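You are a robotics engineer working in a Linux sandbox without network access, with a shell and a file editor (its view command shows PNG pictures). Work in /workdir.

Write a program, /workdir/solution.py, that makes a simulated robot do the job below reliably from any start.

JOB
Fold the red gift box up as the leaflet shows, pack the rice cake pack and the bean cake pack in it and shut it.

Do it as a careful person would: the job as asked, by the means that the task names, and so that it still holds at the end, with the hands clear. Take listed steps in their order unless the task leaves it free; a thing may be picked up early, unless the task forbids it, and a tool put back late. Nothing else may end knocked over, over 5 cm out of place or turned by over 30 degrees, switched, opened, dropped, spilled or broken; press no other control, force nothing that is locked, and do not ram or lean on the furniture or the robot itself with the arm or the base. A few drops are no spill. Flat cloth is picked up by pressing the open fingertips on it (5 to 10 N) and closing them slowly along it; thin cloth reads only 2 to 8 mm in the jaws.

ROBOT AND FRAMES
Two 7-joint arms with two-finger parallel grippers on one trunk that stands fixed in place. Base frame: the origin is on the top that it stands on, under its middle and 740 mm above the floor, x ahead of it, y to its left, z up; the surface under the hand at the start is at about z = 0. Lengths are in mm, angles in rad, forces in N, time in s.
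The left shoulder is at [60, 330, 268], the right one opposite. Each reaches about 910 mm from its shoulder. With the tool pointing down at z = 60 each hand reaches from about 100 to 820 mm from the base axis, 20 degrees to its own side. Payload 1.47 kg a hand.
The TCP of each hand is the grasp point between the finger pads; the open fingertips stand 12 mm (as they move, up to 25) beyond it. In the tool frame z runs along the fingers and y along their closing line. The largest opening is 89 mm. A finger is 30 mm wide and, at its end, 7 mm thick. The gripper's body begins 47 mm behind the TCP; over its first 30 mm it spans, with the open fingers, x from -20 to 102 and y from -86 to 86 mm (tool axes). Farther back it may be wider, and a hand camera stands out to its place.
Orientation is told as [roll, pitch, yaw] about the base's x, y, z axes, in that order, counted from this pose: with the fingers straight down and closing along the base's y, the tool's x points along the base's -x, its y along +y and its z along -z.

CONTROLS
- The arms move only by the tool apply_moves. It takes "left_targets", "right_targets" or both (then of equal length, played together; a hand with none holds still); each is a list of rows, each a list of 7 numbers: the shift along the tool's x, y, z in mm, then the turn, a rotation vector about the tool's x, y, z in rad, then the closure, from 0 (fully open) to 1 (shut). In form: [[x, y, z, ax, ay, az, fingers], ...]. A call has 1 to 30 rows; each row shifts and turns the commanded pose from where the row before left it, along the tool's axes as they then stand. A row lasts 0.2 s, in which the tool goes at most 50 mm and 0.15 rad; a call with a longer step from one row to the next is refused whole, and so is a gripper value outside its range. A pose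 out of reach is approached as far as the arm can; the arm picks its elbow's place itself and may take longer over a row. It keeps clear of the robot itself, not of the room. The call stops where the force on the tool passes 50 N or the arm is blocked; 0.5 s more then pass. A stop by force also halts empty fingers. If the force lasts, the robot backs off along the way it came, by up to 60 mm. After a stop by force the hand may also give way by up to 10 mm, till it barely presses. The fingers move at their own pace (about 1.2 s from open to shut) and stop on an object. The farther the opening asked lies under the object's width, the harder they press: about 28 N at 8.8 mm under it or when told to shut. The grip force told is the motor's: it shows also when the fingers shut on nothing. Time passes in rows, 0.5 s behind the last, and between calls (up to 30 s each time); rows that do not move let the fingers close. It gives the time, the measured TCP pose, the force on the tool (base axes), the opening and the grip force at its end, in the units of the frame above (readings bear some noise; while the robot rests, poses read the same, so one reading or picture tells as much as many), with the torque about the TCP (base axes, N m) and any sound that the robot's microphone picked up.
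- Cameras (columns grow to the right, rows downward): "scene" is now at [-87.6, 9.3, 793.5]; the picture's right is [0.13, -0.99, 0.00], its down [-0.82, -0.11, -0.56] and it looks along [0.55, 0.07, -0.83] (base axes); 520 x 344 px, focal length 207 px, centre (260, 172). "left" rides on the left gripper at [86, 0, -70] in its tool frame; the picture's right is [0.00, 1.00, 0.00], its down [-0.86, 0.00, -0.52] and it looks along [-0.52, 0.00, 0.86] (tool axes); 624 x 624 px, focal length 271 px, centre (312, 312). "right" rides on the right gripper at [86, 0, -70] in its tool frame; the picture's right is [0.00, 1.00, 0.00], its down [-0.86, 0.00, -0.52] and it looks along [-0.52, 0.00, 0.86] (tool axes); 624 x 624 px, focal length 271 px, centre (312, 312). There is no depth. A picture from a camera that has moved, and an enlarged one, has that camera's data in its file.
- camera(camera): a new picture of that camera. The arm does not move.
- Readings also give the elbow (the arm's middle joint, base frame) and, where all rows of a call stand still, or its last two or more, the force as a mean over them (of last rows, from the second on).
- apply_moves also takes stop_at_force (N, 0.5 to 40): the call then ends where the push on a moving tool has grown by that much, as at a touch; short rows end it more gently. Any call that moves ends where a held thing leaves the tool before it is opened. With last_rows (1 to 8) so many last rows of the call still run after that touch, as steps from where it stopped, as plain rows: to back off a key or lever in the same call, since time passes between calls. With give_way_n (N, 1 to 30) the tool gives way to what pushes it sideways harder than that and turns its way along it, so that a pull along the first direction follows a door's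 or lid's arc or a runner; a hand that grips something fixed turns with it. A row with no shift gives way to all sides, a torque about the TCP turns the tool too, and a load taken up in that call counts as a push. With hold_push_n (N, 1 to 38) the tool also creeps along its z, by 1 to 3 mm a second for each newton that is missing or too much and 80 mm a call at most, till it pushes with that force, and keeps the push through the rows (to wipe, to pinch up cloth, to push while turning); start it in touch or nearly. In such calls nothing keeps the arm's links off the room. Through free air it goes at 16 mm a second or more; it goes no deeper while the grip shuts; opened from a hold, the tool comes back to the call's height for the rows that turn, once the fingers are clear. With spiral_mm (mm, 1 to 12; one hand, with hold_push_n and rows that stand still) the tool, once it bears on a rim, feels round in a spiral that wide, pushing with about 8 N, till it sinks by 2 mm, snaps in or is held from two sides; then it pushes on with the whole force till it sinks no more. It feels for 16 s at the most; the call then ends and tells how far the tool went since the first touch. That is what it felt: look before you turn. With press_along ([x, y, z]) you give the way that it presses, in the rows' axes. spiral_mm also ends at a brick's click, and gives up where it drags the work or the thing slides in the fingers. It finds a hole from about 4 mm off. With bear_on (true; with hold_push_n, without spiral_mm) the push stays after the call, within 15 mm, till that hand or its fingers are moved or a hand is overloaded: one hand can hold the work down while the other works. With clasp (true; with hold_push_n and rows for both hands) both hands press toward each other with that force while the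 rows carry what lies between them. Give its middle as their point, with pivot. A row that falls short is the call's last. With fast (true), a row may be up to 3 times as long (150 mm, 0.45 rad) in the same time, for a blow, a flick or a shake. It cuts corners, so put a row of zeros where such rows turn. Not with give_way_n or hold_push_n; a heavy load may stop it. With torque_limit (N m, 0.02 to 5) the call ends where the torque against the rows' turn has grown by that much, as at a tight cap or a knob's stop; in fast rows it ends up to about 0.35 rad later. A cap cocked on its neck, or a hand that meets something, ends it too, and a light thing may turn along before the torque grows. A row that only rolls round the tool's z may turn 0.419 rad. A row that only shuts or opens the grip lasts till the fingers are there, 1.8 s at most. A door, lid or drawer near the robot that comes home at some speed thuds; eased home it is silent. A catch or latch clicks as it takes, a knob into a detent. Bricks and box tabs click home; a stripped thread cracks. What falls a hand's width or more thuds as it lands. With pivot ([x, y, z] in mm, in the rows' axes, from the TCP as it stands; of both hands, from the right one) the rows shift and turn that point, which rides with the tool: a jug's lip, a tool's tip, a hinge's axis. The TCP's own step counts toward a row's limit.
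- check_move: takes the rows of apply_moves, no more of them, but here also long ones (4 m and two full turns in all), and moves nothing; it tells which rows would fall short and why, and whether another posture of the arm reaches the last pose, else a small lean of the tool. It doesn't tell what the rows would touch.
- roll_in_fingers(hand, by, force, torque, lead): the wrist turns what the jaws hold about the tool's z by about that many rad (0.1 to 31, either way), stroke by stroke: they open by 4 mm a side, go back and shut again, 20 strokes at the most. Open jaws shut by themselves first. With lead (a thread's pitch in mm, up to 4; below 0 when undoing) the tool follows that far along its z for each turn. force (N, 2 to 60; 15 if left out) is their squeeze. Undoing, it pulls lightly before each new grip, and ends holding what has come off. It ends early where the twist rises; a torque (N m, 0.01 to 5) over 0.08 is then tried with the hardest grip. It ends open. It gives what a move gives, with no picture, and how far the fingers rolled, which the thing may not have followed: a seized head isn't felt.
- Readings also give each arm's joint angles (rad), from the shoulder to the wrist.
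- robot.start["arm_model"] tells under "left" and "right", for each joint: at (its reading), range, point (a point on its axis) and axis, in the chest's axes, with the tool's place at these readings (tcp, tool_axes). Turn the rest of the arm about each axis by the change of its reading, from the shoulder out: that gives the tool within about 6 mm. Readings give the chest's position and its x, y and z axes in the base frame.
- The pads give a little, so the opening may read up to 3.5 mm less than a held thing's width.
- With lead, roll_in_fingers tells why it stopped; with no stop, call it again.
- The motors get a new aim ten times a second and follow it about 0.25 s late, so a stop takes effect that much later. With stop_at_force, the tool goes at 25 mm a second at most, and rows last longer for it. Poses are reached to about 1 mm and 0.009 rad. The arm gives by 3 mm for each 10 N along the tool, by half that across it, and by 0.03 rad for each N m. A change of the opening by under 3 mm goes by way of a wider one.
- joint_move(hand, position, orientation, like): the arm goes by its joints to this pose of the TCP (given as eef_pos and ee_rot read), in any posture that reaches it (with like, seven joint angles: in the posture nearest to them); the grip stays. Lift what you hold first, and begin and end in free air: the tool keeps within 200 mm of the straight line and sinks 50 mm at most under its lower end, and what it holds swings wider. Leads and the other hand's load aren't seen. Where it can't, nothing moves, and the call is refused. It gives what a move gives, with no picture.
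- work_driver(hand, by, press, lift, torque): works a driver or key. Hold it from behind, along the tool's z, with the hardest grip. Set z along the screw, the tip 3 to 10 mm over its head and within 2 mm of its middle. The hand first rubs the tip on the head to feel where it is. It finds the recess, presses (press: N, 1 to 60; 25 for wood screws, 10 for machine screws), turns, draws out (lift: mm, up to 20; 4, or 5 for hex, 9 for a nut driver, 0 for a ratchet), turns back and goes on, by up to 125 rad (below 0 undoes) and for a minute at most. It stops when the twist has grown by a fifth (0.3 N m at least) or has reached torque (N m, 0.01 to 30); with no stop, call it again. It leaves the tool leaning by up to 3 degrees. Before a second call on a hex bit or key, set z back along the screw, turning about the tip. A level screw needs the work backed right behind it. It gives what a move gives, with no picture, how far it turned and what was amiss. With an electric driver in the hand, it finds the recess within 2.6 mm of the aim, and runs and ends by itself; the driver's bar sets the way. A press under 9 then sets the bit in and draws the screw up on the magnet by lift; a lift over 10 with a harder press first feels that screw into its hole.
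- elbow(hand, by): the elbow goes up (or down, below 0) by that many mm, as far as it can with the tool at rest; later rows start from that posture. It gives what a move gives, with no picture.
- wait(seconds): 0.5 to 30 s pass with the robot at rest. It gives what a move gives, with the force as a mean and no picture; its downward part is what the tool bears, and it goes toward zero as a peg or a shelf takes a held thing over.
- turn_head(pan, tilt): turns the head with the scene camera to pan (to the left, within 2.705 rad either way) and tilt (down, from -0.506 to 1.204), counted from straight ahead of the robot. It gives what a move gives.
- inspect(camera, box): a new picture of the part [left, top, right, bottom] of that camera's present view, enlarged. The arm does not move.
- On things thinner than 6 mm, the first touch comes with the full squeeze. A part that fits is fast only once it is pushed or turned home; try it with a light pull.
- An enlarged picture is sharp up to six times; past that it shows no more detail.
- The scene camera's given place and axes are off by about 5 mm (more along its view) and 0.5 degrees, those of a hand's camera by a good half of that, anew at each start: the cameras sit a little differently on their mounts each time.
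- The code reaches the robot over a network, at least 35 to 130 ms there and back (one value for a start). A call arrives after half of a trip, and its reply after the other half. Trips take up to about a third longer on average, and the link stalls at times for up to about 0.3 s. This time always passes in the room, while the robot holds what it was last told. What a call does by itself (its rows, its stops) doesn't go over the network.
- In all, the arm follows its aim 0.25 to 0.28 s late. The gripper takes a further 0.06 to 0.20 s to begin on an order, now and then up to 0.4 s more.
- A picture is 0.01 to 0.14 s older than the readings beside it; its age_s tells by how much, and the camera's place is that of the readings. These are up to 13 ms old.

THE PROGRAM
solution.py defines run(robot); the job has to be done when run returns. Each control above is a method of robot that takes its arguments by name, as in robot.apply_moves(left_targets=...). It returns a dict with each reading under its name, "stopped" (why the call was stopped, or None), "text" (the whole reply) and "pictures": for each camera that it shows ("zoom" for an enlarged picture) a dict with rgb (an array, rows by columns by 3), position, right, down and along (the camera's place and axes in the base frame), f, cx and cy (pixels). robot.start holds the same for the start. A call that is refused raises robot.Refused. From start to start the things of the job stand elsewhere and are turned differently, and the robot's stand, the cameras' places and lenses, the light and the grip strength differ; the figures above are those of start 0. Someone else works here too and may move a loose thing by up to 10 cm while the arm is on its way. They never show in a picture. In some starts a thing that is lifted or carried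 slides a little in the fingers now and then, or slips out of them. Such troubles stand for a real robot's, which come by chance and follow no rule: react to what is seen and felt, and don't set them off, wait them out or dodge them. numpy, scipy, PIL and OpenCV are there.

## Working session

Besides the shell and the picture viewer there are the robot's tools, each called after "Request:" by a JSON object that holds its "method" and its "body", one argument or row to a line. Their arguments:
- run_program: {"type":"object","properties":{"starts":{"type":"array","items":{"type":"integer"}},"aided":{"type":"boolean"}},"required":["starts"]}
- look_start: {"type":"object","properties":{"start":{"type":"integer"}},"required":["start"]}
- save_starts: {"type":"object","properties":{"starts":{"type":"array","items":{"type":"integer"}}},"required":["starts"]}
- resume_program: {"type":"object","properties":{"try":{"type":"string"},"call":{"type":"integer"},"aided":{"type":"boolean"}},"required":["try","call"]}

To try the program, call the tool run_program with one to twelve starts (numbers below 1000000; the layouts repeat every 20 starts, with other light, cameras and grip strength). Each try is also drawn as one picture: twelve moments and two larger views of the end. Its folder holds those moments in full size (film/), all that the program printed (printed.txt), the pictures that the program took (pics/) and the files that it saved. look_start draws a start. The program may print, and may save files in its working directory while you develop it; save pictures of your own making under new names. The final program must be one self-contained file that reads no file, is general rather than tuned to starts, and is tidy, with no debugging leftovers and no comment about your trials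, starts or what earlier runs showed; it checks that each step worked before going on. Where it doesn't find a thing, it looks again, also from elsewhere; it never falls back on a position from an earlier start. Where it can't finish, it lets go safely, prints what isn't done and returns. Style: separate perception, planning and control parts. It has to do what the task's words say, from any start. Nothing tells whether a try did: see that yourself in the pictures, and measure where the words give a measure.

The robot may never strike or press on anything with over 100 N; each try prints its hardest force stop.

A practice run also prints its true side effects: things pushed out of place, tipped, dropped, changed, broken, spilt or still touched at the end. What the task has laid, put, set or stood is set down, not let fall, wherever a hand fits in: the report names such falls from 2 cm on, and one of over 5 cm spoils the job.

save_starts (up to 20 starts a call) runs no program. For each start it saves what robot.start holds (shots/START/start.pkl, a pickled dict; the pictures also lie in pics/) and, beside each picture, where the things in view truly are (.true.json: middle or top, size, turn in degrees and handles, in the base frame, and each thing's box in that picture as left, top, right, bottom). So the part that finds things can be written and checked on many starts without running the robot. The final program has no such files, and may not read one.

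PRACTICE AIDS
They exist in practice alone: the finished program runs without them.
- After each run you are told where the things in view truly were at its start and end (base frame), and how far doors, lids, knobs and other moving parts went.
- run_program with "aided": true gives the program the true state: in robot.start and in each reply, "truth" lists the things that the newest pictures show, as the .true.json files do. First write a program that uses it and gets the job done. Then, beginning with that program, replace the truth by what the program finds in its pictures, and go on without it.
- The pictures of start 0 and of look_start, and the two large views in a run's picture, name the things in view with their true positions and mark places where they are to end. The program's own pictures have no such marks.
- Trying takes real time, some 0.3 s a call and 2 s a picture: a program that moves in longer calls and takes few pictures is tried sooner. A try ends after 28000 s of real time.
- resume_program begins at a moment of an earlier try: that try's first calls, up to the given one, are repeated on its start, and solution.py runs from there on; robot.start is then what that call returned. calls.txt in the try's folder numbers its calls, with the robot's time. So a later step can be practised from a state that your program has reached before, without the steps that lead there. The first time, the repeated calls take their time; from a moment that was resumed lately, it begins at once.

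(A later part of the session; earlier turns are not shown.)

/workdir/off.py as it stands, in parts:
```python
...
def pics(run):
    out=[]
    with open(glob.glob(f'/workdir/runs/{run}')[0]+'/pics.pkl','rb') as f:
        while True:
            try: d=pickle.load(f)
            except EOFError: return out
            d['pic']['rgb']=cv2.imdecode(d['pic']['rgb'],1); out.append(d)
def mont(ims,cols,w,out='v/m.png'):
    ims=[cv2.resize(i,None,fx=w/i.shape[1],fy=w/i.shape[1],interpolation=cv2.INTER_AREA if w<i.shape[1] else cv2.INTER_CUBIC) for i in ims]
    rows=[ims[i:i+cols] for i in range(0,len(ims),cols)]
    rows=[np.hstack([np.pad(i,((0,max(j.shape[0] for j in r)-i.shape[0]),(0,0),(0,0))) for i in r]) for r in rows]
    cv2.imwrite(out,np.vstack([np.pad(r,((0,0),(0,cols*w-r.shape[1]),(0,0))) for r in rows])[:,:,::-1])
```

```bash
cd /workdir && cat src/50_folds.py src/60_control.py
```

```text
# ======================================================================================
# Planning: the folds
# ======================================================================================

class Hold:
    """Where the left hand's shut fingers hold the box down; the right hand does it in the mirror."""

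    def __init__(self, point, camera, lean, push, swing):
        self.point, self.camera, self.lean, self.push, self.swing = vec(*point), camera, vec(*lean), vec(*push), swing

    def pose(self, box, hand):
        side = SIGN[hand]
        point = self.point * (1, side, 1)
        pose = hand_pose(box, point, off_wrist_stop(hand, box, point, side * self.camera), 0, self.lean * (1, side))
        return pose.moved(np.abs(pose.axes[2, :2]) @ (13, 4) * UP)


ON_FLOOR = Hold((0, 50, CARD), 75, (0, 10), push=(0, 0, -19), swing=15)
ON_LID = Hold((-174, 18, CARD), 80, (0, 22), push=(0, 0, -21), swing=55)
ON_RIM = Hold((70.5, 48, 53), 0, (30, 10), push=(-3, 0, -20), swing=50)


def off_wrist_stop(hand, box, point, camera, margin=14.0):
    """The camera's bearing, kept from pointing at the arm's own shoulder: the wrist's range ends there."""
    off = wrap(camera + box.yaw - bearing(SHOULDERS[hand] - box.world(point)))
    return camera - off + np.copysign(max(abs(off), margin), off)


def gripping_side(box, hand, u=0.0, camera=0.0):
    return hand_pose(box, (u, SIGN[hand] * HALF_WIDTH, 25), camera)


def at_edge(box, panel, camera, opening, gap, z):
    """The outer finger's pad, `gap` beyond the free edge of a panel that lies flat."""
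    tip = panel.hinge * (1, 1, 0) + (panel.length + gap) * panel.out + z * UP
    return hand_pose(box, tip, camera, opening, 5 * panel.out, panel.out)


def pushing_panel(box, panel, camera, angle):
    """The outer finger's pad against a panel that is folded by `angle`."""
    depth, opening, lean = (np.interp(angle, (20, 60, 120, 170), values)
                            for values in ((17, 11, 11, 11), (55, 55, 27, 27), (5, 5, 20, 28)))
    tip = panel.outside(angle, panel.length) - depth * UP if angle < 90 else panel.outside(angle, panel.length - depth)
    return hand_pose(box, tip, camera, opening, lean * panel.out, panel.out)


def ear_ways(box, hand, end, gap):
    """The way that sweeps an ear in and pinches it to `gap` from its side, and the way out again.

    end: 1 for the front ear, -1 for the back ear. The ear is pushed low, or its side would give instead.
    """
    side = SIGN[hand]

    def at(beyond, inside, opening=0.0, z=18.0, lean=12.0):
        tip = (end * (EAR_HINGE + beyond + 15), side * (HALF_WIDTH - inside), z)
        off_shoulder = 20 * np.clip(beyond / 40, 0, 1) if (hand, end) == ("left", -1) else 0
        return hand_pose(box, tip, 0, opening, (off_shoulder, side * lean), pad=-side * V)
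    return ([at(40, -32), at(40, 12), at(27, 31), at(10, 40), at(10, 41, 25), at(10, 42, 50), at(8, 42, 50),
             at(-28, 38, 46), at(-40, 29, 36, lean=8), at(-40, 24, 26, lean=3), at(-40, gap, gap + 2, lean=3)],
            [at(-38, 29, 36, lean=8), at(-28, 38, 46), at(14, 42, 50), at(14, 30, 50, z=95)])


def inner_wall(wall=0.0, v=-10.0):
    """The inner wall and the wall top as one panel, at the end of a front wall that is folded by `wall`."""
    panel = Panel("front wall", (129, v), (1, 0), [(189.8, 0)])
    panel.hinge = folded_point("front wall", {"front wall": wall}, panel.hinge)
    return panel


def front_wall_strokes(box):
    """The poses and the pace of each stroke that raises the front wall and rolls the inner wall over the ears.

    The fingers first stand across the left corner, so that the outer one keeps the left side upright.
    """
    def at(corner, slant, opening, lean):
        """corner: that of the inner finger's pad which is nearest to the front wall."""
        across = heading(slant)
        return hand_pose(box, corner + 15 * heading(slant + 90), slant + 90, opening, lean * across, pad=-across)

    def pushing(wall, bend):
        panel, angle = inner_wall(wall, 42 * wall / 90), wall + bend
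        tip = panel.outside(angle, WALL) - 12 * UP if angle < 90 else panel.outside(angle, WALL - 12)
        return at(tip + 24 * U, 45, 82 * wall / 90, 22)

    def pinching(u, z, slant, lean=0.0, v=36.0):
        span = vec(HALF_LENGTH + CARD / 2 - u, 87.5 - v, 0) @ heading(slant) - 0.5
        return at(vec(u, v, z), slant, span / cos(lean), lean)
    return [
        ([pushing(0, 15).moved(45 * UP), pushing(0, 15).moved(box.axes @ (6 * U))], {"stride": 20}),
        ([pushing(0, bend) for bend in steps(15, 50, 7)], {}),
        ([pushing(wall, 50) for wall in steps(0, 90, 7.5)], {}),
        ([at((28, 43, 96), 45, 82, 22), at((25, 42, 82), 45, 82, 22)], {"stride": 8}),
        *[([pinching(u, z, 45, lean)], {"stride": 8, "twist": 0.07})
          for u, z, lean in [(22, 80, 22), (22, 68, 18), (23, 58, 12), (25, 51, 6), (27, 46, 0)]],
        ([pinching(27, 46, slant) for slant in (29, 20, 13, 6.5, 0)], {}),
        *[([pinching(u, z, 0, v=44)], {"stride": 8}) for u, z in [(33, 41), (39, 37), (45, 35), (51, 34), (57, 34)]],
    ]


def on_wall_top(box, z):
    return hand_pose(box, (56, -68, z), 180, 0, (0, -8))


def tipping_tray(box, angle, gap=0.0):
    """The shut fingers against the front wall of the tray, tipped back by `angle`."""
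    pose = hand_pose(box, folded_point("floor", {"floor": angle}, (HALF_LENGTH + 8.5 + gap, 30, 44)), 90, 0, (25, 5))
    return pose.moved(4 * pose.axes[:, 2])


def laying_tray(box, angle):
    """The shut fingers on the left side's top edge of the tray, tipped back by `angle`."""
    return hand_pose(box, folded_point("floor", {"floor": angle}, (30, HALF_WIDTH, 64)), 90)


def lid_strokes(box, wall):
    """The poses and the pace of each stroke that shuts the box, whose back wall stands at `wall`.

    The shut fingers push the lid over from behind. Then they open: one goes on pushing the lid,
    the other bends the flap in behind the front wall.
    """
    def on_lid(wall, lid, along):
        return folded_point("lid", {"back wall": wall, "lid": lid}, (PANELS["lid"].hinge[0] - along, -32, 0))

    def pushing(wall, lid, along, lean, camera):
        if wall + lid + lean > 95:
            point, normal = on_lid(wall, lid, along), -vec(sin(wall + lid), 0, cos(wall + lid))
        else:
            point = on_lid(wall, lid, PANELS["lid"].length) + 18 * vec(sin(lean), 0, -cos(lean))
            normal = -vec(cos(lean), 0, sin(lean))
        return touch_pose(box, point, normal, camera, (-lean, 0))

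    def straddling(lid, flap):
        rear = on_lid(90, lid, 66)
        chord = folded_point("flap", {"back wall": 90, "lid": lid, "flap": flap}, (PANELS["flap"].hinge[0] - 33, -32, 0)) - rear
        return hand_pose(box, rear, 90, np.linalg.norm(chord), (-bearing(chord[::2]), 0), pad=-U)
    pushes = [pushing(*key) for key in between([(wall - 13, 0, 100, 15, 180), (max(wall, 45), 0, 100, 15, 180), (70, 2, 100, 15, 180),
                                                (88, 6, 100, 20, 180), (90, 30, 100, 30, 150), (90, 50, 102, 40, 90)])]
    guides = [straddling(*key) for key in between([(48, 40), (50, 80), (52, 104), (55, 119), (63, 119), (68, 115), (73, 110)])]
    return [
        ([pushes[0].moved(box.axes @ (-15 * U))], {}),
        *[(pushes[first:first + 4], {}) for first in range(0, len(pushes), 4)],
        ([pushes[-1].opened(78)], {}),
        *[(guides[first:first + 5], {}) for first in range(0, len(guides), 5)],
        ([straddling(74, 80), straddling(75, 40), straddling(77, 0)], {"stride": 6}),
        *[([straddling(lid, -15)], {"stride": 4}) for lid in (82, 87, 91)],
    ]



# ======================================================================================
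# Control
# ======================================================================================

def rows_along(poses):
    return [[*map(float, last.axes.T @ (pose.place - last.place)),
             *map(float, Rotation.from_matrix(last.axes.T @ pose.axes).as_rotvec()), 1 - pose.opening / WIDE]
            for last, pose in zip(poses, poses[1:])]


class Arms:
    """Drives both hands through absolute poses and keeps the newest readings."""

    def __init__(self, robot):
        self.robot, self.reading = robot, robot.start
        chest = np.array(robot.start["chest position"])
        self.models = {hand: ArmModel(robot.start["arm_model"][hand], chest) for hand in HANDS}
        self.aim = {hand: self.pose(hand) for hand in HANDS}
        self.clicked = self.carrying = False

    def pose(self, hand):
        axes = Rotation.from_euler("xyz", self.reading[hand + "_ee_rot"]).as_matrix() @ np.diag([-1.0, 1.0, -1.0])
        return Pose(self.reading[hand + "_eef_pos"], axes, np.clip(self.reading[hand + "_opening"], 0, WIDE))

    def force(self, hand):
        return np.array(self.reading[hand + "_contact_force"])

    def joints(self, hand):
        return np.array(self.reading[hand + "_joint angles"])

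    def note(self, reading):
        self.reading = reading
        self.clicked |= "click" in reading["text"]

    def wait(self, seconds):
        self.note(self.robot.wait(seconds=seconds))

    def way(self, hand, poses, stride=40.0, twist=0.14):
        """The poses row by row on straight lines through these, by at most stride and twist a row."""
        way, last = [], self.aim[hand]
        for pose in poses:
            shift = pose.place - last.place
            swing = Rotation.from_matrix(last.axes.T @ pose.axes).as_rotvec()
            count = max(1, int(np.ceil(max(np.linalg.norm(shift) / stride, np.linalg.norm(swing) / twist))))
            way += [Pose(last.place + share * shift, last.axes @ Rotation.from_rotvec(share * swing).as_matrix(),
                         pose.opening) for share in np.arange(1, count + 1) / count]
            last = pose
        return way

    def follow(self, ways):
        """Plays the ways of one or both hands together."""
        while any(ways.values()):
            count = min(30, max(map(len, ways.values())))
            rows = {hand + "_targets": rows_along([self.aim[hand]] + (way + way[-1:] * count)[:count])
                    for hand, way in ways.items() if way}
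            self.note(self.robot.apply_moves(**rows))
            stop = self.reading["stopped"] or ("out of reach" if "out of reach" in self.reading["text"] else "")
            row = re.search(r"in row (\d+)", stop)
            done = int(row.group(1)) if row else count
            for hand, way in ways.items():
                self.aim[hand] = ([self.aim[hand]] + way[:done])[-1]
            ways = {hand: ways.get(hand, [])[done:] for hand in HANDS}
            if stop:
                meant, self.aim = self.aim, {hand: self.pose(hand).opened(self.aim[hand].opening) for hand in HANDS}
                if self.carrying or "left the tool" not in stop:
                    raise Unfinished(f"a move was cut short: {stop}")
                # Card that only touched both fingers counts as held, and its going is no loss.
                self.follow({hand: self.way(hand, [meant[hand]], stride=6) for hand in HANDS})

    def move(self, hand, *poses, **pace):
        self.follow({hand: self.way(hand, poses, **pace)})
        # The right arm arches over the leaflet, and its elbow drifts sideways as the hand tilts.
        if hand == "right" and self.models[hand].swing(self.joints(hand)) < -18:
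            self.note(self.robot.elbow(hand=hand, by=150))

    def press(self, hand, push, slack=3.0):
        """Edges on until the hand pushes with about this force, and by at most `slack` across it."""
        way = unit(push)
        for _ in range(14):
            error = push + self.force(hand)
            missing = error @ way
            across = error - missing * way
            if missing < 1.5 and np.linalg.norm(across) < slack:
                return
            ahead = np.clip(missing / 3.6, 0.8, 2.5) if missing > 1 else 0
            self.move(hand, self.aim[hand].moved(ahead * way + 0.2 * across))
        if missing > 4:
            raise Unfinished(f"the {hand} hand met nothing to press on")

    def grip(self, hand, opening):
        self.move(hand, self.aim[hand].opened(opening))

    def swing_to(self, hand, pose, swing):
        """Goes to a pose in free air by the joints, which also sets the elbow's place."""
        model, opening = self.models[hand], self.aim[hand].opening
        legs = model.legs(self.joints(hand), model.posture(pose, swing))
        stops = [Pose(places[7], axes, opening) for places, axes in map(model.forward, legs[:-1])]
        for angles, stop in zip(legs, stops + [pose.opened(opening)]):
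            rotation = Rotation.from_matrix(stop.axes @ np.diag([-1.0, 1.0, -1.0])).as_euler("xyz")
            try:
                self.note(self.robot.joint_move(hand=hand, position=stop.place.tolist(),
                                                orientation=rotation.tolist(), like=angles.tolist()))
            except self.robot.Refused:
                self.move(hand, stop)
            self.aim[hand] = stop
```

```bash
cd /workdir && cat src/70_job.py src/dev.py build.py off.py ed.py lay.py wp.py lg dev9.sh
```

```text
# ======================================================================================
# The job
# ======================================================================================

CLEAR, OVER_LEAFLET = 130.0, LEAFLET_HEIGHT + 45
SWING = {"left": 35.0, "right": 0.0}
TRIES = 3


class Job:
    def __init__(self, arms, eyes):
        self.arms, self.eyes = arms, eyes
        self.box = self.leaflet = self.board = self.holding = None
        self.folds = dict(FLAT)

    # ---- moves that several steps share

    def look(self, *changed):
        self.box, self.folds = self.eyes.find_box(self.box, self.folds, changed)

    def rise(self, hand, height=CLEAR):
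        aim = self.arms.aim[hand]
        if self.holding and self.holding[0] == hand:
            self.holding = None
        if aim.tip()[2] < height - 1:
            self.arms.move(hand, aim.moved((height - aim.tip()[2]) * UP))

    def hover(self, hand, pose, height=CLEAR, swing=None):
        """Goes through free air to above `pose`."""
        def above(z):
            return pose.moved(max(0.0, z - pose.tip()[2]) * UP)
        track = np.linspace(self.arms.aim[hand].place[:2], pose.place[:2], 30)
        crosses = self.leaflet is None or distance_to(self.leaflet, LEAFLET_HALF * (1, 0), track).min() < 80
        self.rise(hand, OVER_LEAFLET if crosses else height)
        self.arms.swing_to(hand, above(OVER_LEAFLET if crosses else height), SWING[hand] if swing is None else swing)
        if abs(self.arms.aim[hand].opening - pose.opening) > 1:
            self.arms.grip(hand, pose.opening)
        if crosses:
            self.arms.move(hand, above(height))

    def approach(self, hand, plan, height=CLEAR, swing=None):
        """Hovers over the pose that `plan` gives for the box, and sees that the box is still there."""
        for _ in range(TRIES):
            pose = plan(self.box)
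            self.hover(hand, pose, height, swing)
            self.look()
            if np.linalg.norm(plan(self.box).place - pose.place) < 8:
                return plan(self.box)
        raise Unfinished("the box does not stay in its place")

    def stand_by(self, hand):
        pose = hand_pose(self.box, (40, SIGN[hand] * 150, 200), 0)
        if np.linalg.norm(pose.place - self.arms.aim[hand].place) > 20:
            self.hover(hand, pose, 200)

    def hold(self, hand, how):
        if self.holding == (hand, how):
            return
        self.stand_by(OTHER[hand])
        pose = self.approach(hand, lambda box: how.pose(box, hand), self.headroom(), how.swing if hand == "left" else 15)
        self.arms.move(hand, pose.moved(10 * UP))
        self.arms.move(hand, pose.moved(-3 * UP), stride=4)
        self.arms.press(hand, self.box.axes @ how.push, slack=3.5)
        self.holding = hand, how

    def headroom(self):
        return max(CLEAR, 30 + folded_point("floor", self.folds, (HALF_LENGTH, 0, WALL))[2])

    def take_side(self, hand, **how):
        self.arms.move(hand, self.approach(hand, lambda box: gripping_side(box, hand, **how).opened(60)))
        self.arms.grip(hand, 0)

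    def let_go(self, hand):
        self.arms.grip(hand, 50)
        self.rise(hand)

    def slide_box(self, card, hands):
        goal = work_place(self.leaflet, self.board, card, hands)
        if np.linalg.norm(goal.origin - self.box.origin) < 12 and abs(wrap(goal.yaw - self.box.yaw)) < 4:
            return
        self.stand_by("right")
        self.take_side("left")
        self.arms.move("left", *[gripping_side(box, "left") for box in self.box.way_to(goal)])
        self.box = goal
        self.let_go("left")
        self.look()

    def prise_up(self, hand, panel, camera, opening, angle):
        """Lifts a flat panel by the friction of a pad on its edge."""
        arms, out = self.arms, self.box.axes @ panel.out
        start, *slide = (at_edge(self.box, panel, camera, opening, gap, z) for gap, z in [(7, 10), (7, -0.5), (0, -0.5)])
        arms.move(hand, start)
        arms.move(hand, *slide, stride=4)
        arms.press(hand, -9 * out, slack=6)
        self.felt = (arms.pose(hand).tip(out) - slide[-1].tip(out)) @ out
        self.box = self.box.shifted(*self.felt * panel.out[:2])
        arms.move(hand, *[arms.aim[hand].moved(panel.length * ((cos(a) - 1) * out + sin(a) * UP)) for a in [2, *steps(0, angle, 5)]])
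        arms.move(hand, arms.aim[hand].moved(29 * out), stride=12)

    def crease(self, hand, name, camera, most, seconds):
        arms, panel = self.arms, PANELS[name]
        camera = off_wrist_stop(hand, self.box, panel.outside(0, panel.length), camera)
        self.approach(hand, lambda box: pushing_panel(box, panel, camera, 20), self.headroom())
        if self.folds[name] < 20:
            self.prise_up(hand, panel, camera, 55, 50)
        away = self.box.axes @ panel.out

        def pushing(angle):
            return pushing_panel(self.box, panel, camera, angle)
        arms.move(hand, pushing(21).moved(8 * away), stride=12)
        arms.move(hand, *map(pushing, steps(11, most, 10)))
        arms.wait(seconds)
        arms.move(hand, *map(pushing, steps(most, most - 30, 15)), pushing(min(120, most - 30)).moved(0.4 * most * away + 16 * UP), stride=15)
        self.rise(hand, 100)
        self.look(name)

    # ---- the steps

    def survey(self):
        for hand in HANDS:
            self.hover(hand, hand_pose(Frame(330, SIGN[hand] * 420, 0), (0, 0, 0), 0, WIDE), OVER_LEAFLET, 35 * SIGN[hand])
        self.box, self.leaflet, self.board = self.eyes.survey()
        for hand, u, v, camera in [("left", 70, 0, 75), ("left", -30, 0, 60), ("left", 20, 10, -90), ("right", 40, -50, 0), ("right", 0, -50, -70)]:
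            if hand == "right":
                self.stand_by("left")
            self.hover(hand, hand_pose(self.box, (u, v, 0), camera), 150)
            self.eyes.take(hand)

    def fold_sides(self):
        self.hold("right", ON_FLOOR)
        self.crease("left", "left side", 0, 140, 4)
        self.slide_box(outline(*PANELS), {"right": [(0, -147), (115, -130), (-115, -130), (56, -68), (0, -50)],
                                          "left": [(200, -30), (200, 10), (0, 147), (-60, 110)]})
        self.hold("left", ON_FLOOR)
        self.crease("right", "right side", 0, 140, 4)

    def fold_ear(self, hand, end, gap):
        self.hold(OTHER[hand], ON_FLOOR)
        self.approach(hand, lambda box: ear_ways(box, hand, end, gap)[0][0], 85)
        (start, *sweep), (*back, up) = ear_ways(self.box, hand, end, gap)
        self.arms.move(hand, start)
        self.arms.move(hand, *sweep, stride=9)
        self.arms.wait(2)
        self.arms.move(hand, *back, stride=12)
        self.arms.move(hand, up)
        self.look(f"{hand} {'front' if end > 0 else 'back'} ear")

    def fold_ears(self):
        for hand, gap in (("right", 19), ("left", 16)):
            for end in (1, -1):
                self.fold_ear(hand, end, gap)

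    def roll_front_wall(self):
        arms = self.arms
        self.stand_by("left")
        self.take_side("right", u=-30, camera=180)
        arms.move("right", arms.aim["right"].moved(-5 * UP))
        self.approach("left", lambda box: at_edge(box, inner_wall(), 90, WIDE, 7, 0), swing=0)
        self.prise_up("left", inner_wall(), 90, WIDE, 55)
        arms.grip("left", 0)
        for poses, pace in front_wall_strokes(self.box):
            arms.move("left", *poses, **pace)
        self.let_go("right")
        arms.move("right", on_wall_top(self.box, 110), on_wall_top(self.box, 76))
        arms.move("right", on_wall_top(self.box, 64), stride=4)
        arms.press("right", self.box.axes @ vec(-1, 0, -25))
        arms.grip("left", 30)
        arms.press("right", self.box.axes @ vec(-2, 0, -34))
        arms.wait(2)
        self.rise("right")
        self.rise("left")
        self.folds.update({"front wall": 90, "wall top": 87, "inner wall": 93, "left side": 89, "right side": 89})
        self.look("front wall")

    def raise_back_wall(self):
        arms = self.arms
        self.slide_box(outline("floor", "lid", "flap", "left wing", "right wing"),
                       {"right": [(-203, -134), (-296, -20), (-203, -40)], "left": [(-203, 115), (-203, 60)]})
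        self.hold("right", ON_LID)
        arms.move("left", self.approach("left", lambda box: tipping_tray(box, 0, 10), 100, swing=0))
        for first in (-6, 26, 58):
            arms.move("left", *[tipping_tray(self.box, angle) for angle in steps(first, first + 32, 6)])
        arms.wait(2)
        arms.move("left", *[tipping_tray(self.box, angle) for angle in steps(90, 45, 9)], tipping_tray(self.box, 45, 20))
        self.stand_by("left")
        self.look("floor")

    def fold_wings(self):
        self.hold("right", ON_LID)
        self.crease("left", "left wing", 0, 163, 4)
        self.hold("left", ON_LID)
        self.crease("right", "flap", -90, 100, 0.5)
        self.crease("right", "right wing", 0, 163, 4)

    def lay_tray(self):
        self.stand_by("right")
        tilt = self.folds["floor"]
        self.approach("left", lambda box: laying_tray(box, tilt + 20), 190)
        for first, last in ((tilt + 26, 30), (30, 0)):
            self.arms.move("left", *[laying_tray(self.box, angle) for angle in steps(first, last, 6)])
        self.rise("left")
        self.folds.update({"floor": 0, "back wall": tilt})
        self.look("floor", "back wall")
        self.slide_box(outline("floor", "lid"), {"right": [(45, -32), (-240, -32)], "left": [(-260, -32), (90, 50)]})

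    def pack(self, name, floor):
        arms = self.arms
        pack, bottom = self.eyes.find_pack(name)
        grasp = plan_grasp(pack, bottom, self.leaflet)
        if grasp is None:
            raise Unfinished("out of reach")
        hand = grasp.hand
        self.stand_by(OTHER[hand])
        self.rise(hand)
        self.hover(hand, grasp.pose(facing_away(hand, pack), bottom, 72), 100, swing=0)
        pack, bottom = self.eyes.find_pack(name, hand)
        pose = grasp.pose(facing_away(hand, pack), bottom, 72)
        arms.move(hand, pose.moved(60 * UP), pose)
        arms.grip(hand, PACK[1] - 8)
        self.rise(hand, 100)
        pose = self.approach(hand, lambda box: grasp.pose(box.shifted(-9, 0, -90), floor, PACK[1] - 8), 100)
        arms.move(hand, pose.moved(10 * UP))
        arms.move(hand, pose, stride=4)
        arms.grip(hand, PACK[1] + 8)
        self.rise(hand)
        self.look()

    def shut(self):
        self.hold("left", ON_RIM)
        wall = self.folds["back wall"]
        self.approach("right", lambda box: lid_strokes(box, wall)[0][0][0], 190)
        for poses, pace in lid_strokes(self.box, wall):
            self.arms.move("right", *poses, **pace)
        self.arms.wait(3)
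        for hand in ("right", "left"):
            self.stand_by(hand)
        self.folds.update({"back wall": 90, "lid": 90, "flap": 90})
        self.look("back wall", "lid")

    def all(self):
        self.survey()
        self.fold_sides()
        self.fold_ears()
        self.roll_front_wall()
        self.raise_back_wall()
        self.fold_wings()
        self.lay_tray()
        self.pack("rice", CARD)
        self.pack("bean", CARD + PACK[2])
        self.shut()


# ---------------- dev harness
import pickle
np.set_printoptions(suppress=True,linewidth=200,precision=1)
NM={'left side':'sR','right side':'sL','left front ear':'feR','right front ear':'feL','left back ear':'beR','right back ear':'beL','front wall':'fw','wall top':'wt','inner wall':'iw','back wall':'bw','lid':'lid','left lid wing':'wR','right lid wing':'wL','lid flap':'fl'}
class Spy:
    def __init__(s,robot):
        s.r=robot; s.n=0; s.T={}; s.last={}; s.Refused=robot.Refused; s.log=open('log.txt','w'); s.pics=[]
        s.start=robot.start; s.take(robot.start)
        if 'arm_model' not in s.start or 'left_eef_pos' not in s.start:
            s.start=dict(s.wait(seconds=.5)); s.start['arm_model']=ARM_MODEL
    def take(s,r):
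        for t in r.get('truth') or []: s.T[t['name']]=t
    def state(s):
        d={NM[n[13:]]:int(round(t['now'])) for n,t in s.T.items() if n[13:] in NM}
        b=s.T.get('red gift box')
        if b: d['box']='%d,%d,%d,y%d,t%d'%(*b['centre'],b['yaw']-90,b['tilt'])
        for n in('rice','bean'):
            b=s.T.get(n+' cake pack')
            if b: d[n]='%d,%d,%d,y%d,t%d'%(*b['centre'],b['yaw'],b['tilt'])
        return d
    def arm(s,r,h):
        m=ArmModel(ARM_MODEL[h],vec(0,0,268)); a=np.array(r[h+'_joint angles']); o='e%d'%m.swing(a); l=s.T.get('leaflet')
        if l and h=='right':
            P=m.forward(a)[0]; pts=np.concatenate([np.linspace(P[i],P[j],20) for i,j in((0,3),(3,5),(5,6),(6,7))])
            q=Frame(*l['centre'][:2],l['yaw']).local(pts)-[0,0,265]; q[:,0]=np.maximum(abs(q[:,0])-210,0); c=np.linalg.norm(q,axis=1).min()
            s.cmin=min(s.__dict__.get('cmin',999),c); o+=' c%d'%c
        return o
    def say(s,*a): print(*a,file=s.log,flush=True)
    def __getattr__(s,name):
        def f(**kw):
            import sys
            try: r=getattr(s.r,name)(**kw)
            except s.Refused as e: s.say('REFUSED',name,e,kw.get('position')); raise
            s.n+=1; s.take(r)
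            fr=sys._getframe(1); st=[]
            while fr and fr.f_code.co_name!='run':
                st.append(fr.f_code.co_name); fr=fr.f_back
            st=[x for x in st if x not in('move','follow','wait','grip','swing_to','<listcomp>')]
            h=kw.get('hand') or ('left' if 'left_targets' in kw else 'right' if 'right_targets' in kw else s.__dict__.get('h','left')); s.h=h
            d=s.state(); ch=' '.join(f'{k}={v}' for k,v in d.items() if s.last.get(k,0)!=v); s.last=d
            if 'time' in r:
                ex=[l[:230] for l in r['text'].split('\n') if not l.startswith(('time','left_','right_','chest','head','left joints','right joints'))]
                s.say(s.n,'%.0f'%r['time'],st[0] if st else '',h[0].upper(),'%d,%d,%d'%tuple(np.round(r[h+'_eef_pos'])),'w%.0f'%r[h+'_opening'],'F%d,%d,%d'%tuple(np.round(r[h+'_contact_force'])),'o%d'%r[OTHER[h]+'_contact_force'][2],s.arm(r,h),ch,*ex)
            else:
                s.say(s.n,name,kw.get('camera'),ch)
                for p in r['pictures'].values():
                    q=dict(p); q['rgb']=cv2.imencode('.jpg',p['rgb'],[1,97,cv2.IMWRITE_JPEG_SAMPLING_FACTOR,cv2.IMWRITE_JPEG_SAMPLING_FACTOR_444])[1]
                    with open('pics.pkl','ab') as o: pickle.dump(dict(n=s.n,cam=kw.get('camera'),pic=q,truth=dict(s.T),stack=st,reading=s.__dict__.get('rd')),o)
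            if 'time' in r: s.rd={k:v for k,v in r.items() if k not in('pictures','truth','text')}
            return r
        return f
TN={n:'red gift box '+(n.replace('left','#').replace('right','left').replace('#','right').replace('wing','lid wing').replace('flap','lid flap')) for n in PANELS if n!='floor'}
def true_box(T):
    b=T['red gift box']; f={n:T[t]['now'] if t in T else 0. for n,t in TN.items()}; f['floor']=float(b['tilt']); f['back wall']-=b['tilt']
    yaw=wrap(b['yaw']-90); c=np.array(b['centre'])+(64-64*cos(b['tilt']))*heading(yaw)
    return Frame(c[0],c[1],yaw),f
class TruthEyes:
    def __init__(s,spy): s.spy=spy
    def take(s,c): s.spy.camera(camera=c)
    def find_box(s,*a,**k):
        snap(s.spy,150)
        for h in HANDS: s.take(h)
        return true_box(s.spy.T)
    def find_pack(s,name,hand=None):
        if hand: s.take(hand)
        else: snap(s.spy,90,'bamboo board')
        t=s.spy.T[name+' cake pack']; return Frame(*t['centre'][:2],t['yaw']),t['foot_top_z'][0]
    def survey(s):
        snap(s.spy,170)
        T=s.spy.T; l=T['leaflet']; r=T.get('bamboo board') or dict(centre=(np.array(T['rice cake pack']['centre'])+T['bean cake pack']['centre'])/2,yaw=T['rice cake pack']['yaw']); T['bamboo board']=r; snap(s.spy,90,'bamboo board')
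        return true_box(T)[0],Frame(*l['centre'][:2],wrap(l['yaw']+180)),Frame(*r['centre'][:2],r['yaw'])
def snap(spy,size=130,what='red gift box'):
    c=spy.camera(camera='scene')['pictures']['scene'] if 'sc' not in spy.__dict__ else spy.sc
    spy.sc=c; d=np.array(spy.T.get(what,spy.T['red gift box'])['centre'])+[-30*(size>100),0,0]-c['position']; z=d@c['along']
    x,y=c['cx']+c['f']*(d@c['right'])/z,c['cy']+c['f']*(d@c['down'])/z
    spy.inspect(camera='scene',box=[int(x-size/2),int(y-size/3),int(x+size/2),int(y+size/3)])
def run(robot):
    spy=Spy(robot); arms=Arms(spy); eyes=MAKE_EYES; job=Job(arms,eyes)
    if 'red gift box' in spy.T and robot.start.get('time',1)>0: job.box,job.folds=true_box(spy.T)
    for h in HANDS:
        if arms.aim[h].opening>87: arms.aim[h].opening=WIDE
    try:
        body(spy,arms,eyes,job)
    except (Unfinished,robot.Refused) as e:
        print('FAILED',e); spy.say('FAILED',e)
    print(spy.n,spy.state())
#!/usr/bin/env python3
import sys,glob,pickle,textwrap
s=''.join(open(f).read() for f in sorted(glob.glob('/workdir/src/[0-8]*.py')))
if len(sys.argv)>1:
    d=open('/workdir/src/dev.py').read().replace('MAKE_EYES','TruthEyes(spy)' if sys.argv[1]=='dev' else 'Eyes(spy)')
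    s+=d+'ARM_MODEL='+repr(pickle.load(open('/workdir/shots/0/start.pkl','rb'))['arm_model'])+'\n'
    s+='def body(spy,arms,eyes,job):\n'+textwrap.indent(textwrap.dedent(sys.argv[2]).strip('\n'),'    ')+'\n'
else: s+=open('/workdir/src/90_run.py').read()
compile(s,'solution.py','exec')
open('/workdir/solution.py','w').write(s)
import glob,pickle,numpy as np
exec(''.join(open(f).read() for f in sorted(glob.glob('/workdir/src/[0-8]*.py'))))
np.set_printoptions(suppress=True,linewidth=200,precision=2)
def start(s): return pickle.load(open(f'/workdir/shots/{s}/start.pkl','rb'))
D=start(0); M={h:ArmModel(D['arm_model'][h],np.array(D['chest position'])) for h in HANDS}
def pics(run):
    out=[]
    with open(glob.glob(f'/workdir/runs/{run}')[0]+'/pics.pkl','rb') as f:
        while True:
            try: d=pickle.load(f)
            except EOFError: return out
            d['pic']['rgb']=cv2.imdecode(d['pic']['rgb'],1); out.append(d)
def mont(ims,cols,w,out='v/m.png'):
    ims=[cv2.resize(i,None,fx=w/i.shape[1],fy=w/i.shape[1],interpolation=cv2.INTER_AREA if w<i.shape[1] else cv2.INTER_CUBIC) for i in ims]
    rows=[ims[i:i+cols] for i in range(0,len(ims),cols)]
    rows=[np.hstack([np.pad(i,((0,max(j.shape[0] for j in r)-i.shape[0]),(0,0),(0,0))) for i in r]) for r in rows]
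    cv2.imwrite(out,np.vstack([np.pad(r,((0,0),(0,cols*w-r.shape[1]),(0,0))) for r in rows])[:,:,::-1])
def sub(f,a,b,n=1):
    import glob
    f=glob.glob('/workdir/src/'+f+'*')[0]; s=open(f).read()
    assert s.count(a)>=1,('missing',f,a); assert n!=1 or s.count(a)==1,('many',f,a)
    open(f,'w').write(s.replace(a,b))
def cut(f,a,b,new):
    import glob
    f=glob.glob('/workdir/src/'+f+'*')[0]; s=open(f).read(); i=s.index(a); j=s.index(b,i+1) if b else len(s)
    open(f,'w').write(s[:i]+new+s[j:])
import json,os,pickle,numpy as np
def things(s):
    T={}
    for c in ['scene','left','right']:
        for t in json.load(open(f'shots/{s}/pics/000_{c}.true.json'))['things']: T[t['name']]=t
    return T
if __name__=='__main__':
  for s in sorted(int(x) for x in os.listdir('shots')):
    T=things(s); b=T['red gift box']; l=T.get('leaflet'); bo=T.get('bamboo board',{})
    f=lambda t:'(%d,%d,%d)'%(t['centre'][0],t['centre'][1],t['yaw']) if t else '-'
    print(s,'box (%d,%d,%d)'%(b['centre'][0],b['centre'][1],b['yaw']-90),'leaf',f(l),'board',f(bo),'rice',f(T.get('rice cake pack')),'bean',f(T.get('bean cake pack')),[n for n in T if 'gift' not in n and n not in('leaflet','bamboo board','rice cake pack','bean cake pack')])
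from off import *
from lay import things
import time
def room(s):
    T=things(s); l=T.get('leaflet') or {4:dict(centre=[275,-100],yaw=180),12:dict(centre=[300,-105],yaw=180)}[s]; r,g=T['rice cake pack'],T['bean cake pack']; c=(np.array(r['centre'])+g['centre'])/2
    return Frame(*l['centre'][:2],wrap(l['yaw']+180)),Frame(*c[:2],r['yaw'])
if __name__=='__main__':
  for s in [x for x in range(20) if x!=13]:
    L,B=room(s); out=[]
    for card,hands in [(outline(*PANELS),{'right':[(0,-147),(115,-130),(-115,-130),(56,-68),(0,-50)],'left':[(200,-30),(200,10),(0,147),(-60,110)]}),
                       (outline('floor','lid','flap','left wing','right wing'),{'right':[(-203,-134),(-296,-20),(-203,-40)],'left':[(-203,115),(-203,60)]})]:
        t=time.time(); P=work_place(L,B,card,hands)
        W=lambda p:P.world(np.c_[np.array(p,float),np.zeros(len(p))])[:,:2]
        out.append('(%d,%d,%d) L%d R%d leaf%d board%d'%(*P.origin[:2],P.yaw,np.linalg.norm(W(hands['left'])-[60,330],axis=1).min(),np.linalg.norm(W(hands['right'])-[60,-330],axis=1).max(),distance_to(L,LEAFLET_HALF,W(hands['right'])).min(),distance_to(B,BOARD_HALF,W(card)).min()))
    print(s,*out,'%.1fs'%(time.time()-t),sep=' | ')
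#!/bin/bash
# lg [grep-pattern]: log of the newest run
d=$(ls -d /workdir/runs/* | tail -1); echo $d; grep -E "${1:-.}" $d/log.txt
#!/bin/bash
# dev9.sh mode leftopening rightopening body
./build.py $1 "
arms.aim['left'].opening=$2; arms.aim['right'].opening=$3
job.leaflet,job.board=Frame(313,-99,5),Frame(705,173,180); spy.T['leaflet']=dict(centre=[313,-99],yaw=5); spy.T['bamboo board']=dict(centre=[705,173,6],yaw=0)
$4"
```

```bash
cd /workdir && python3 lay.py && nproc && free -g && cat shots/0/pics/000_scene.true.json | head -c 3000; ls runs/047_start1 runs/047_start1/pics | head -20
```

```text
0 box (276,161,5) leaf (275,-108,-179) board (687,185,136) rice (721,221,136) bean (652,149,136) []
1 box (294,168,5) leaf (283,-90,-174) board (672,249,-56) rice (631,221,-56) bean (713,277,-56) []
2 box (395,160,-15) leaf (344,-107,-179) board - rice (736,85,-31) bean (788,171,-31) []
3 box (313,171,10) leaf (285,-113,178) board - rice (748,109,42) bean (680,183,42) []
4 box (272,161,-15) leaf - board (667,95,170) rice (676,144,170) bean (658,46,170) []
5 box (302,169,17) leaf (309,-106,-165) board - rice (665,109,-27) bean (710,199,-27) []
6 box (426,239,23) leaf (371,-128,172) board - rice (820,59,12) bean (800,157,12) []
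7 box (320,163,3) leaf (310,-87,-178) board - rice (624,51,-79) bean (722,69,-79) []
8 box (408,145,9) leaf (365,-127,-173) board - rice (788,95,-113) bean (880,56,-113) []
9 box (316,162,6) leaf (313,-99,-175) board (705,173,180) rice (705,223,180) bean (705,123,180) []
10 box (384,172,-11) leaf (360,-83,-180) board - rice (783,119,1) bean (781,219,1) []
11 box (304,176,13) leaf (283,-121,174) board (664,85,135) rice (699,120,135) bean (628,50,135) ['racket charging dock']
12 box (319,161,-20) leaf - board - rice (735,50,152) bean (688,-38,152) []
14 box (429,-56,-37) leaf (222,-256,133) board - rice (738,-263,-141) bean (801,-340,-141) []
15 box (362,175,0) leaf (344,-85,176) board - rice (830,100,131) bean (755,34,131) []
16 box (293,151,-8) leaf (315,-101,178) board (640,96,3) rice (643,46,3) bean (638,146,3) []
17 box (277,158,-5) leaf (280,-108,173) board - rice (741,249,128) bean (662,187,128) []
18 box (299,174,-3) leaf (308,-97,-178) board (686,91,138) rice (720,128,138) bean (653,54,138) ['racket charging dock']
19 box (472,248,2) leaf (367,-73,-173) board (744,-21,154) rice (766,24,154) bean (722,-65,154) []
2
               total        used        free      shared  buff/cache   available
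Mem:               3           0           3           0           0           3
Swap:              0           0           0
{"time_s": 0.0, "things": [{"name": "red gift box", "centre": [276.0, 161.0, 2.0], "size": [173.0, 128.0, 3.0], "yaw": 95.0, "tilt": 0, "foot_top_z": [0.0, 3.0], "box": [211, 187, 256, 217]}, {"name": "rice cake pack", "centre": [721.0, 221.0, 17.0], "size": [100.0, 48.0, 18.0], "yaw": 136.0, "tilt": 0, "foot_top_z": [8.0, 26.0], "box": [229, 115, 249, 130]}, {"name": "red gift box inside", "top": [275.0, 161.0, 3.0], "size": [146.0, 91.0], "yaw": 95.0}, {"name": "bean cake pack", "centre": [652.0, 149.0, 17.0], "size": [100.0, 48.0, 18.0], "yaw": 136.0, "tilt": 0, "foot_top_z": [8.0, 26.0], "box": [240, 126, 261, 142]}, {"name": "red gift box left front ear", "centre": [376.0, 52.0, 2.0], "handles": [[397.0, 65.0, 2.0]], "moves": "turns", "axis": [0.08, -1.0, 0.0], "pivot": [346.0, 48.0, 2.0], "now": -0.0, "shut_open": [90.0, 0.0], "box": [257, 177, 270, 190]}, {"name": "leaflet", "centre": [275.0, -108.0, 133.0], "size": [420.0, 193.0, 265.0], "yaw": -179.0, "tilt": 0, "foot_top_z": [0.0, 265.0], "box": [272, 126, 339, 268]}, {"name": "red gift box inner wall", "centre": [438.0, 174.0, 2.0], "handles": [[460.0, 176.0, 2.0]], "moves": "turns", "axis": [0.08, -1.0, 0.0], "pivot": [408.0, 172.0, 2.0], "now": -0.0, "shut_open": [90.0, 0.0], "box": [219, 163, 256, 175]}, {"name": "red gift box wall top", "centre": [405.0, 171.0, 2.0], "moves": "turns", "axis": [0.08, -1.0, 0.0], "pivot": [401.0, 171.0, 2.0], "now": -0.0, "shut_open": [90.0, 0.0], "box": [219, 174, 256, 176]}, {"name": "red gift box front wall", "centre": [371.0, 169.0, 2.0], "moves": "turns", "axis": [0.08, -1.0, 0.0], "pivot": [340.0, 166.0, 2.0], "now": -0.0, "shut_open": [90.0, 0.0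], "box": [216, 175, 257, 188]}, {"name": "red gift box left side", "centre": [286.0, 44.0, 2.0], "moves": "turns", "axis": [-1.0, -0.08, 0.0], "pivot": [283.0, 75.0, 2.0], "now": -0.0, "shut_open": [90.0, 0.0], "box": [254, 189, 270, 217]}, {"name": "red gift box right front ear", "centre": [357.0, 285.0, 2.0], "handles": [[380.0, 282.0, 2.0]], "moves": "turns", "axis": [0.08, -1.0, 0.0], "pivot": [327.0, 283.0, 2.0], "now": -0.0, "shut_open": [90.0, 0.0], "box": [203, 176, 217, 188]}, {"name": "red gift box right side", "centre": [267.0, 278.0, 2.0], "moves": "turns", "axis": [1.0, 0.08, 0.0], "pivot": [269.0, 247.0, 2.0], "now": -0.0, "shut_open": [90.0, 0.0], "box": [196, 187, 216, 214]}, {"name": "red gift box left back ear", "centre": [196.0, 37.0, 2.0], "handles": [[173.0, 47.0, 2.0]], "moves": "turns", "axis": [-0.08, 1.0, 0.0], "pivot": [225.0, 39.0, 2.0], "now": 0.0, "shut_open": [90.0, 0.0], "box": [254, 216, 269, 231]}, {"name": "bamboo board", "centre": [687.0, 185.0, 6.0], "size": [170.0, 220.0, 12.0], "yaw": 136.0, "tilt": 0, "foot_top_z": [0.0, 12.0], "box": [220, 111, 271, 151]}, {"name": "red gift box right back ear", "centre": [177.0, 270.0, 2.0], "handles": [[155.0, 264.0, 2.0]], "moves": "turns", "axis": [-0.08, 1.0, 0.0], "pivot": [206.0, 273.0, 2.0], "now": 0.0, "shut_open": [90.0runs/047_start1:
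calls.txt
film
film.png
log.txt
pics
pics.pkl
printed.txt
solution.py

runs/047_start1/pics:
000_left.json
000_left.png
000_right.json
000_right.png
000_scene.json
000_scene.png
012_scene.json
012_scene.png
013_zoom.json
```

```bash
cd /workdir && python3 -c "
from off import *
ims=[]
for r in ['041_start0','041_start9','047_start1','047_start2','047_start4','047_start6','047_start14','047_start16']:
    P=pics(r); ims.append(P[0]['pic']['rgb']); print(r,P[0]['pic']['rgb'].shape,P[0]['pic']['f'],P[1]['pic']['rgb'].shape,P[1]['pic']['f'],P[0]['reading']['head pan, tilt'] if 'head pan, tilt' in P[0]['reading'] else list(P[0]['reading']))
mont(ims,3,520)
"
```

```text
041_start0 (344, 520, 3) 207.3 (344, 520, 3) 631.1 [0.127, 0.977]
041_start9 (344, 520, 3) 262.2 (344, 520, 3) 798.3 [0.354, 0.956]
047_start1 (344, 520, 3) 195.0 (344, 520, 3) 593.6 [0.155, 0.965]
047_start2 (344, 520, 3) 248.5 (344, 520, 3) 756.4 [0.447, 0.857]
047_start4 (344, 520, 3) 209.5 (344, 520, 3) 637.6 [0.037, 0.998]
047_start6 (344, 520, 3) 249.2 (344, 520, 3) 751.9 [0.36, 0.843]
047_start14 (344, 520, 3) 194.3 (344, 520, 3) 586.3 [-0.422, 0.929]
047_start16 (344, 520, 3) 264.2 (344, 520, 3) 804.4 [0.527, 1.075]
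```

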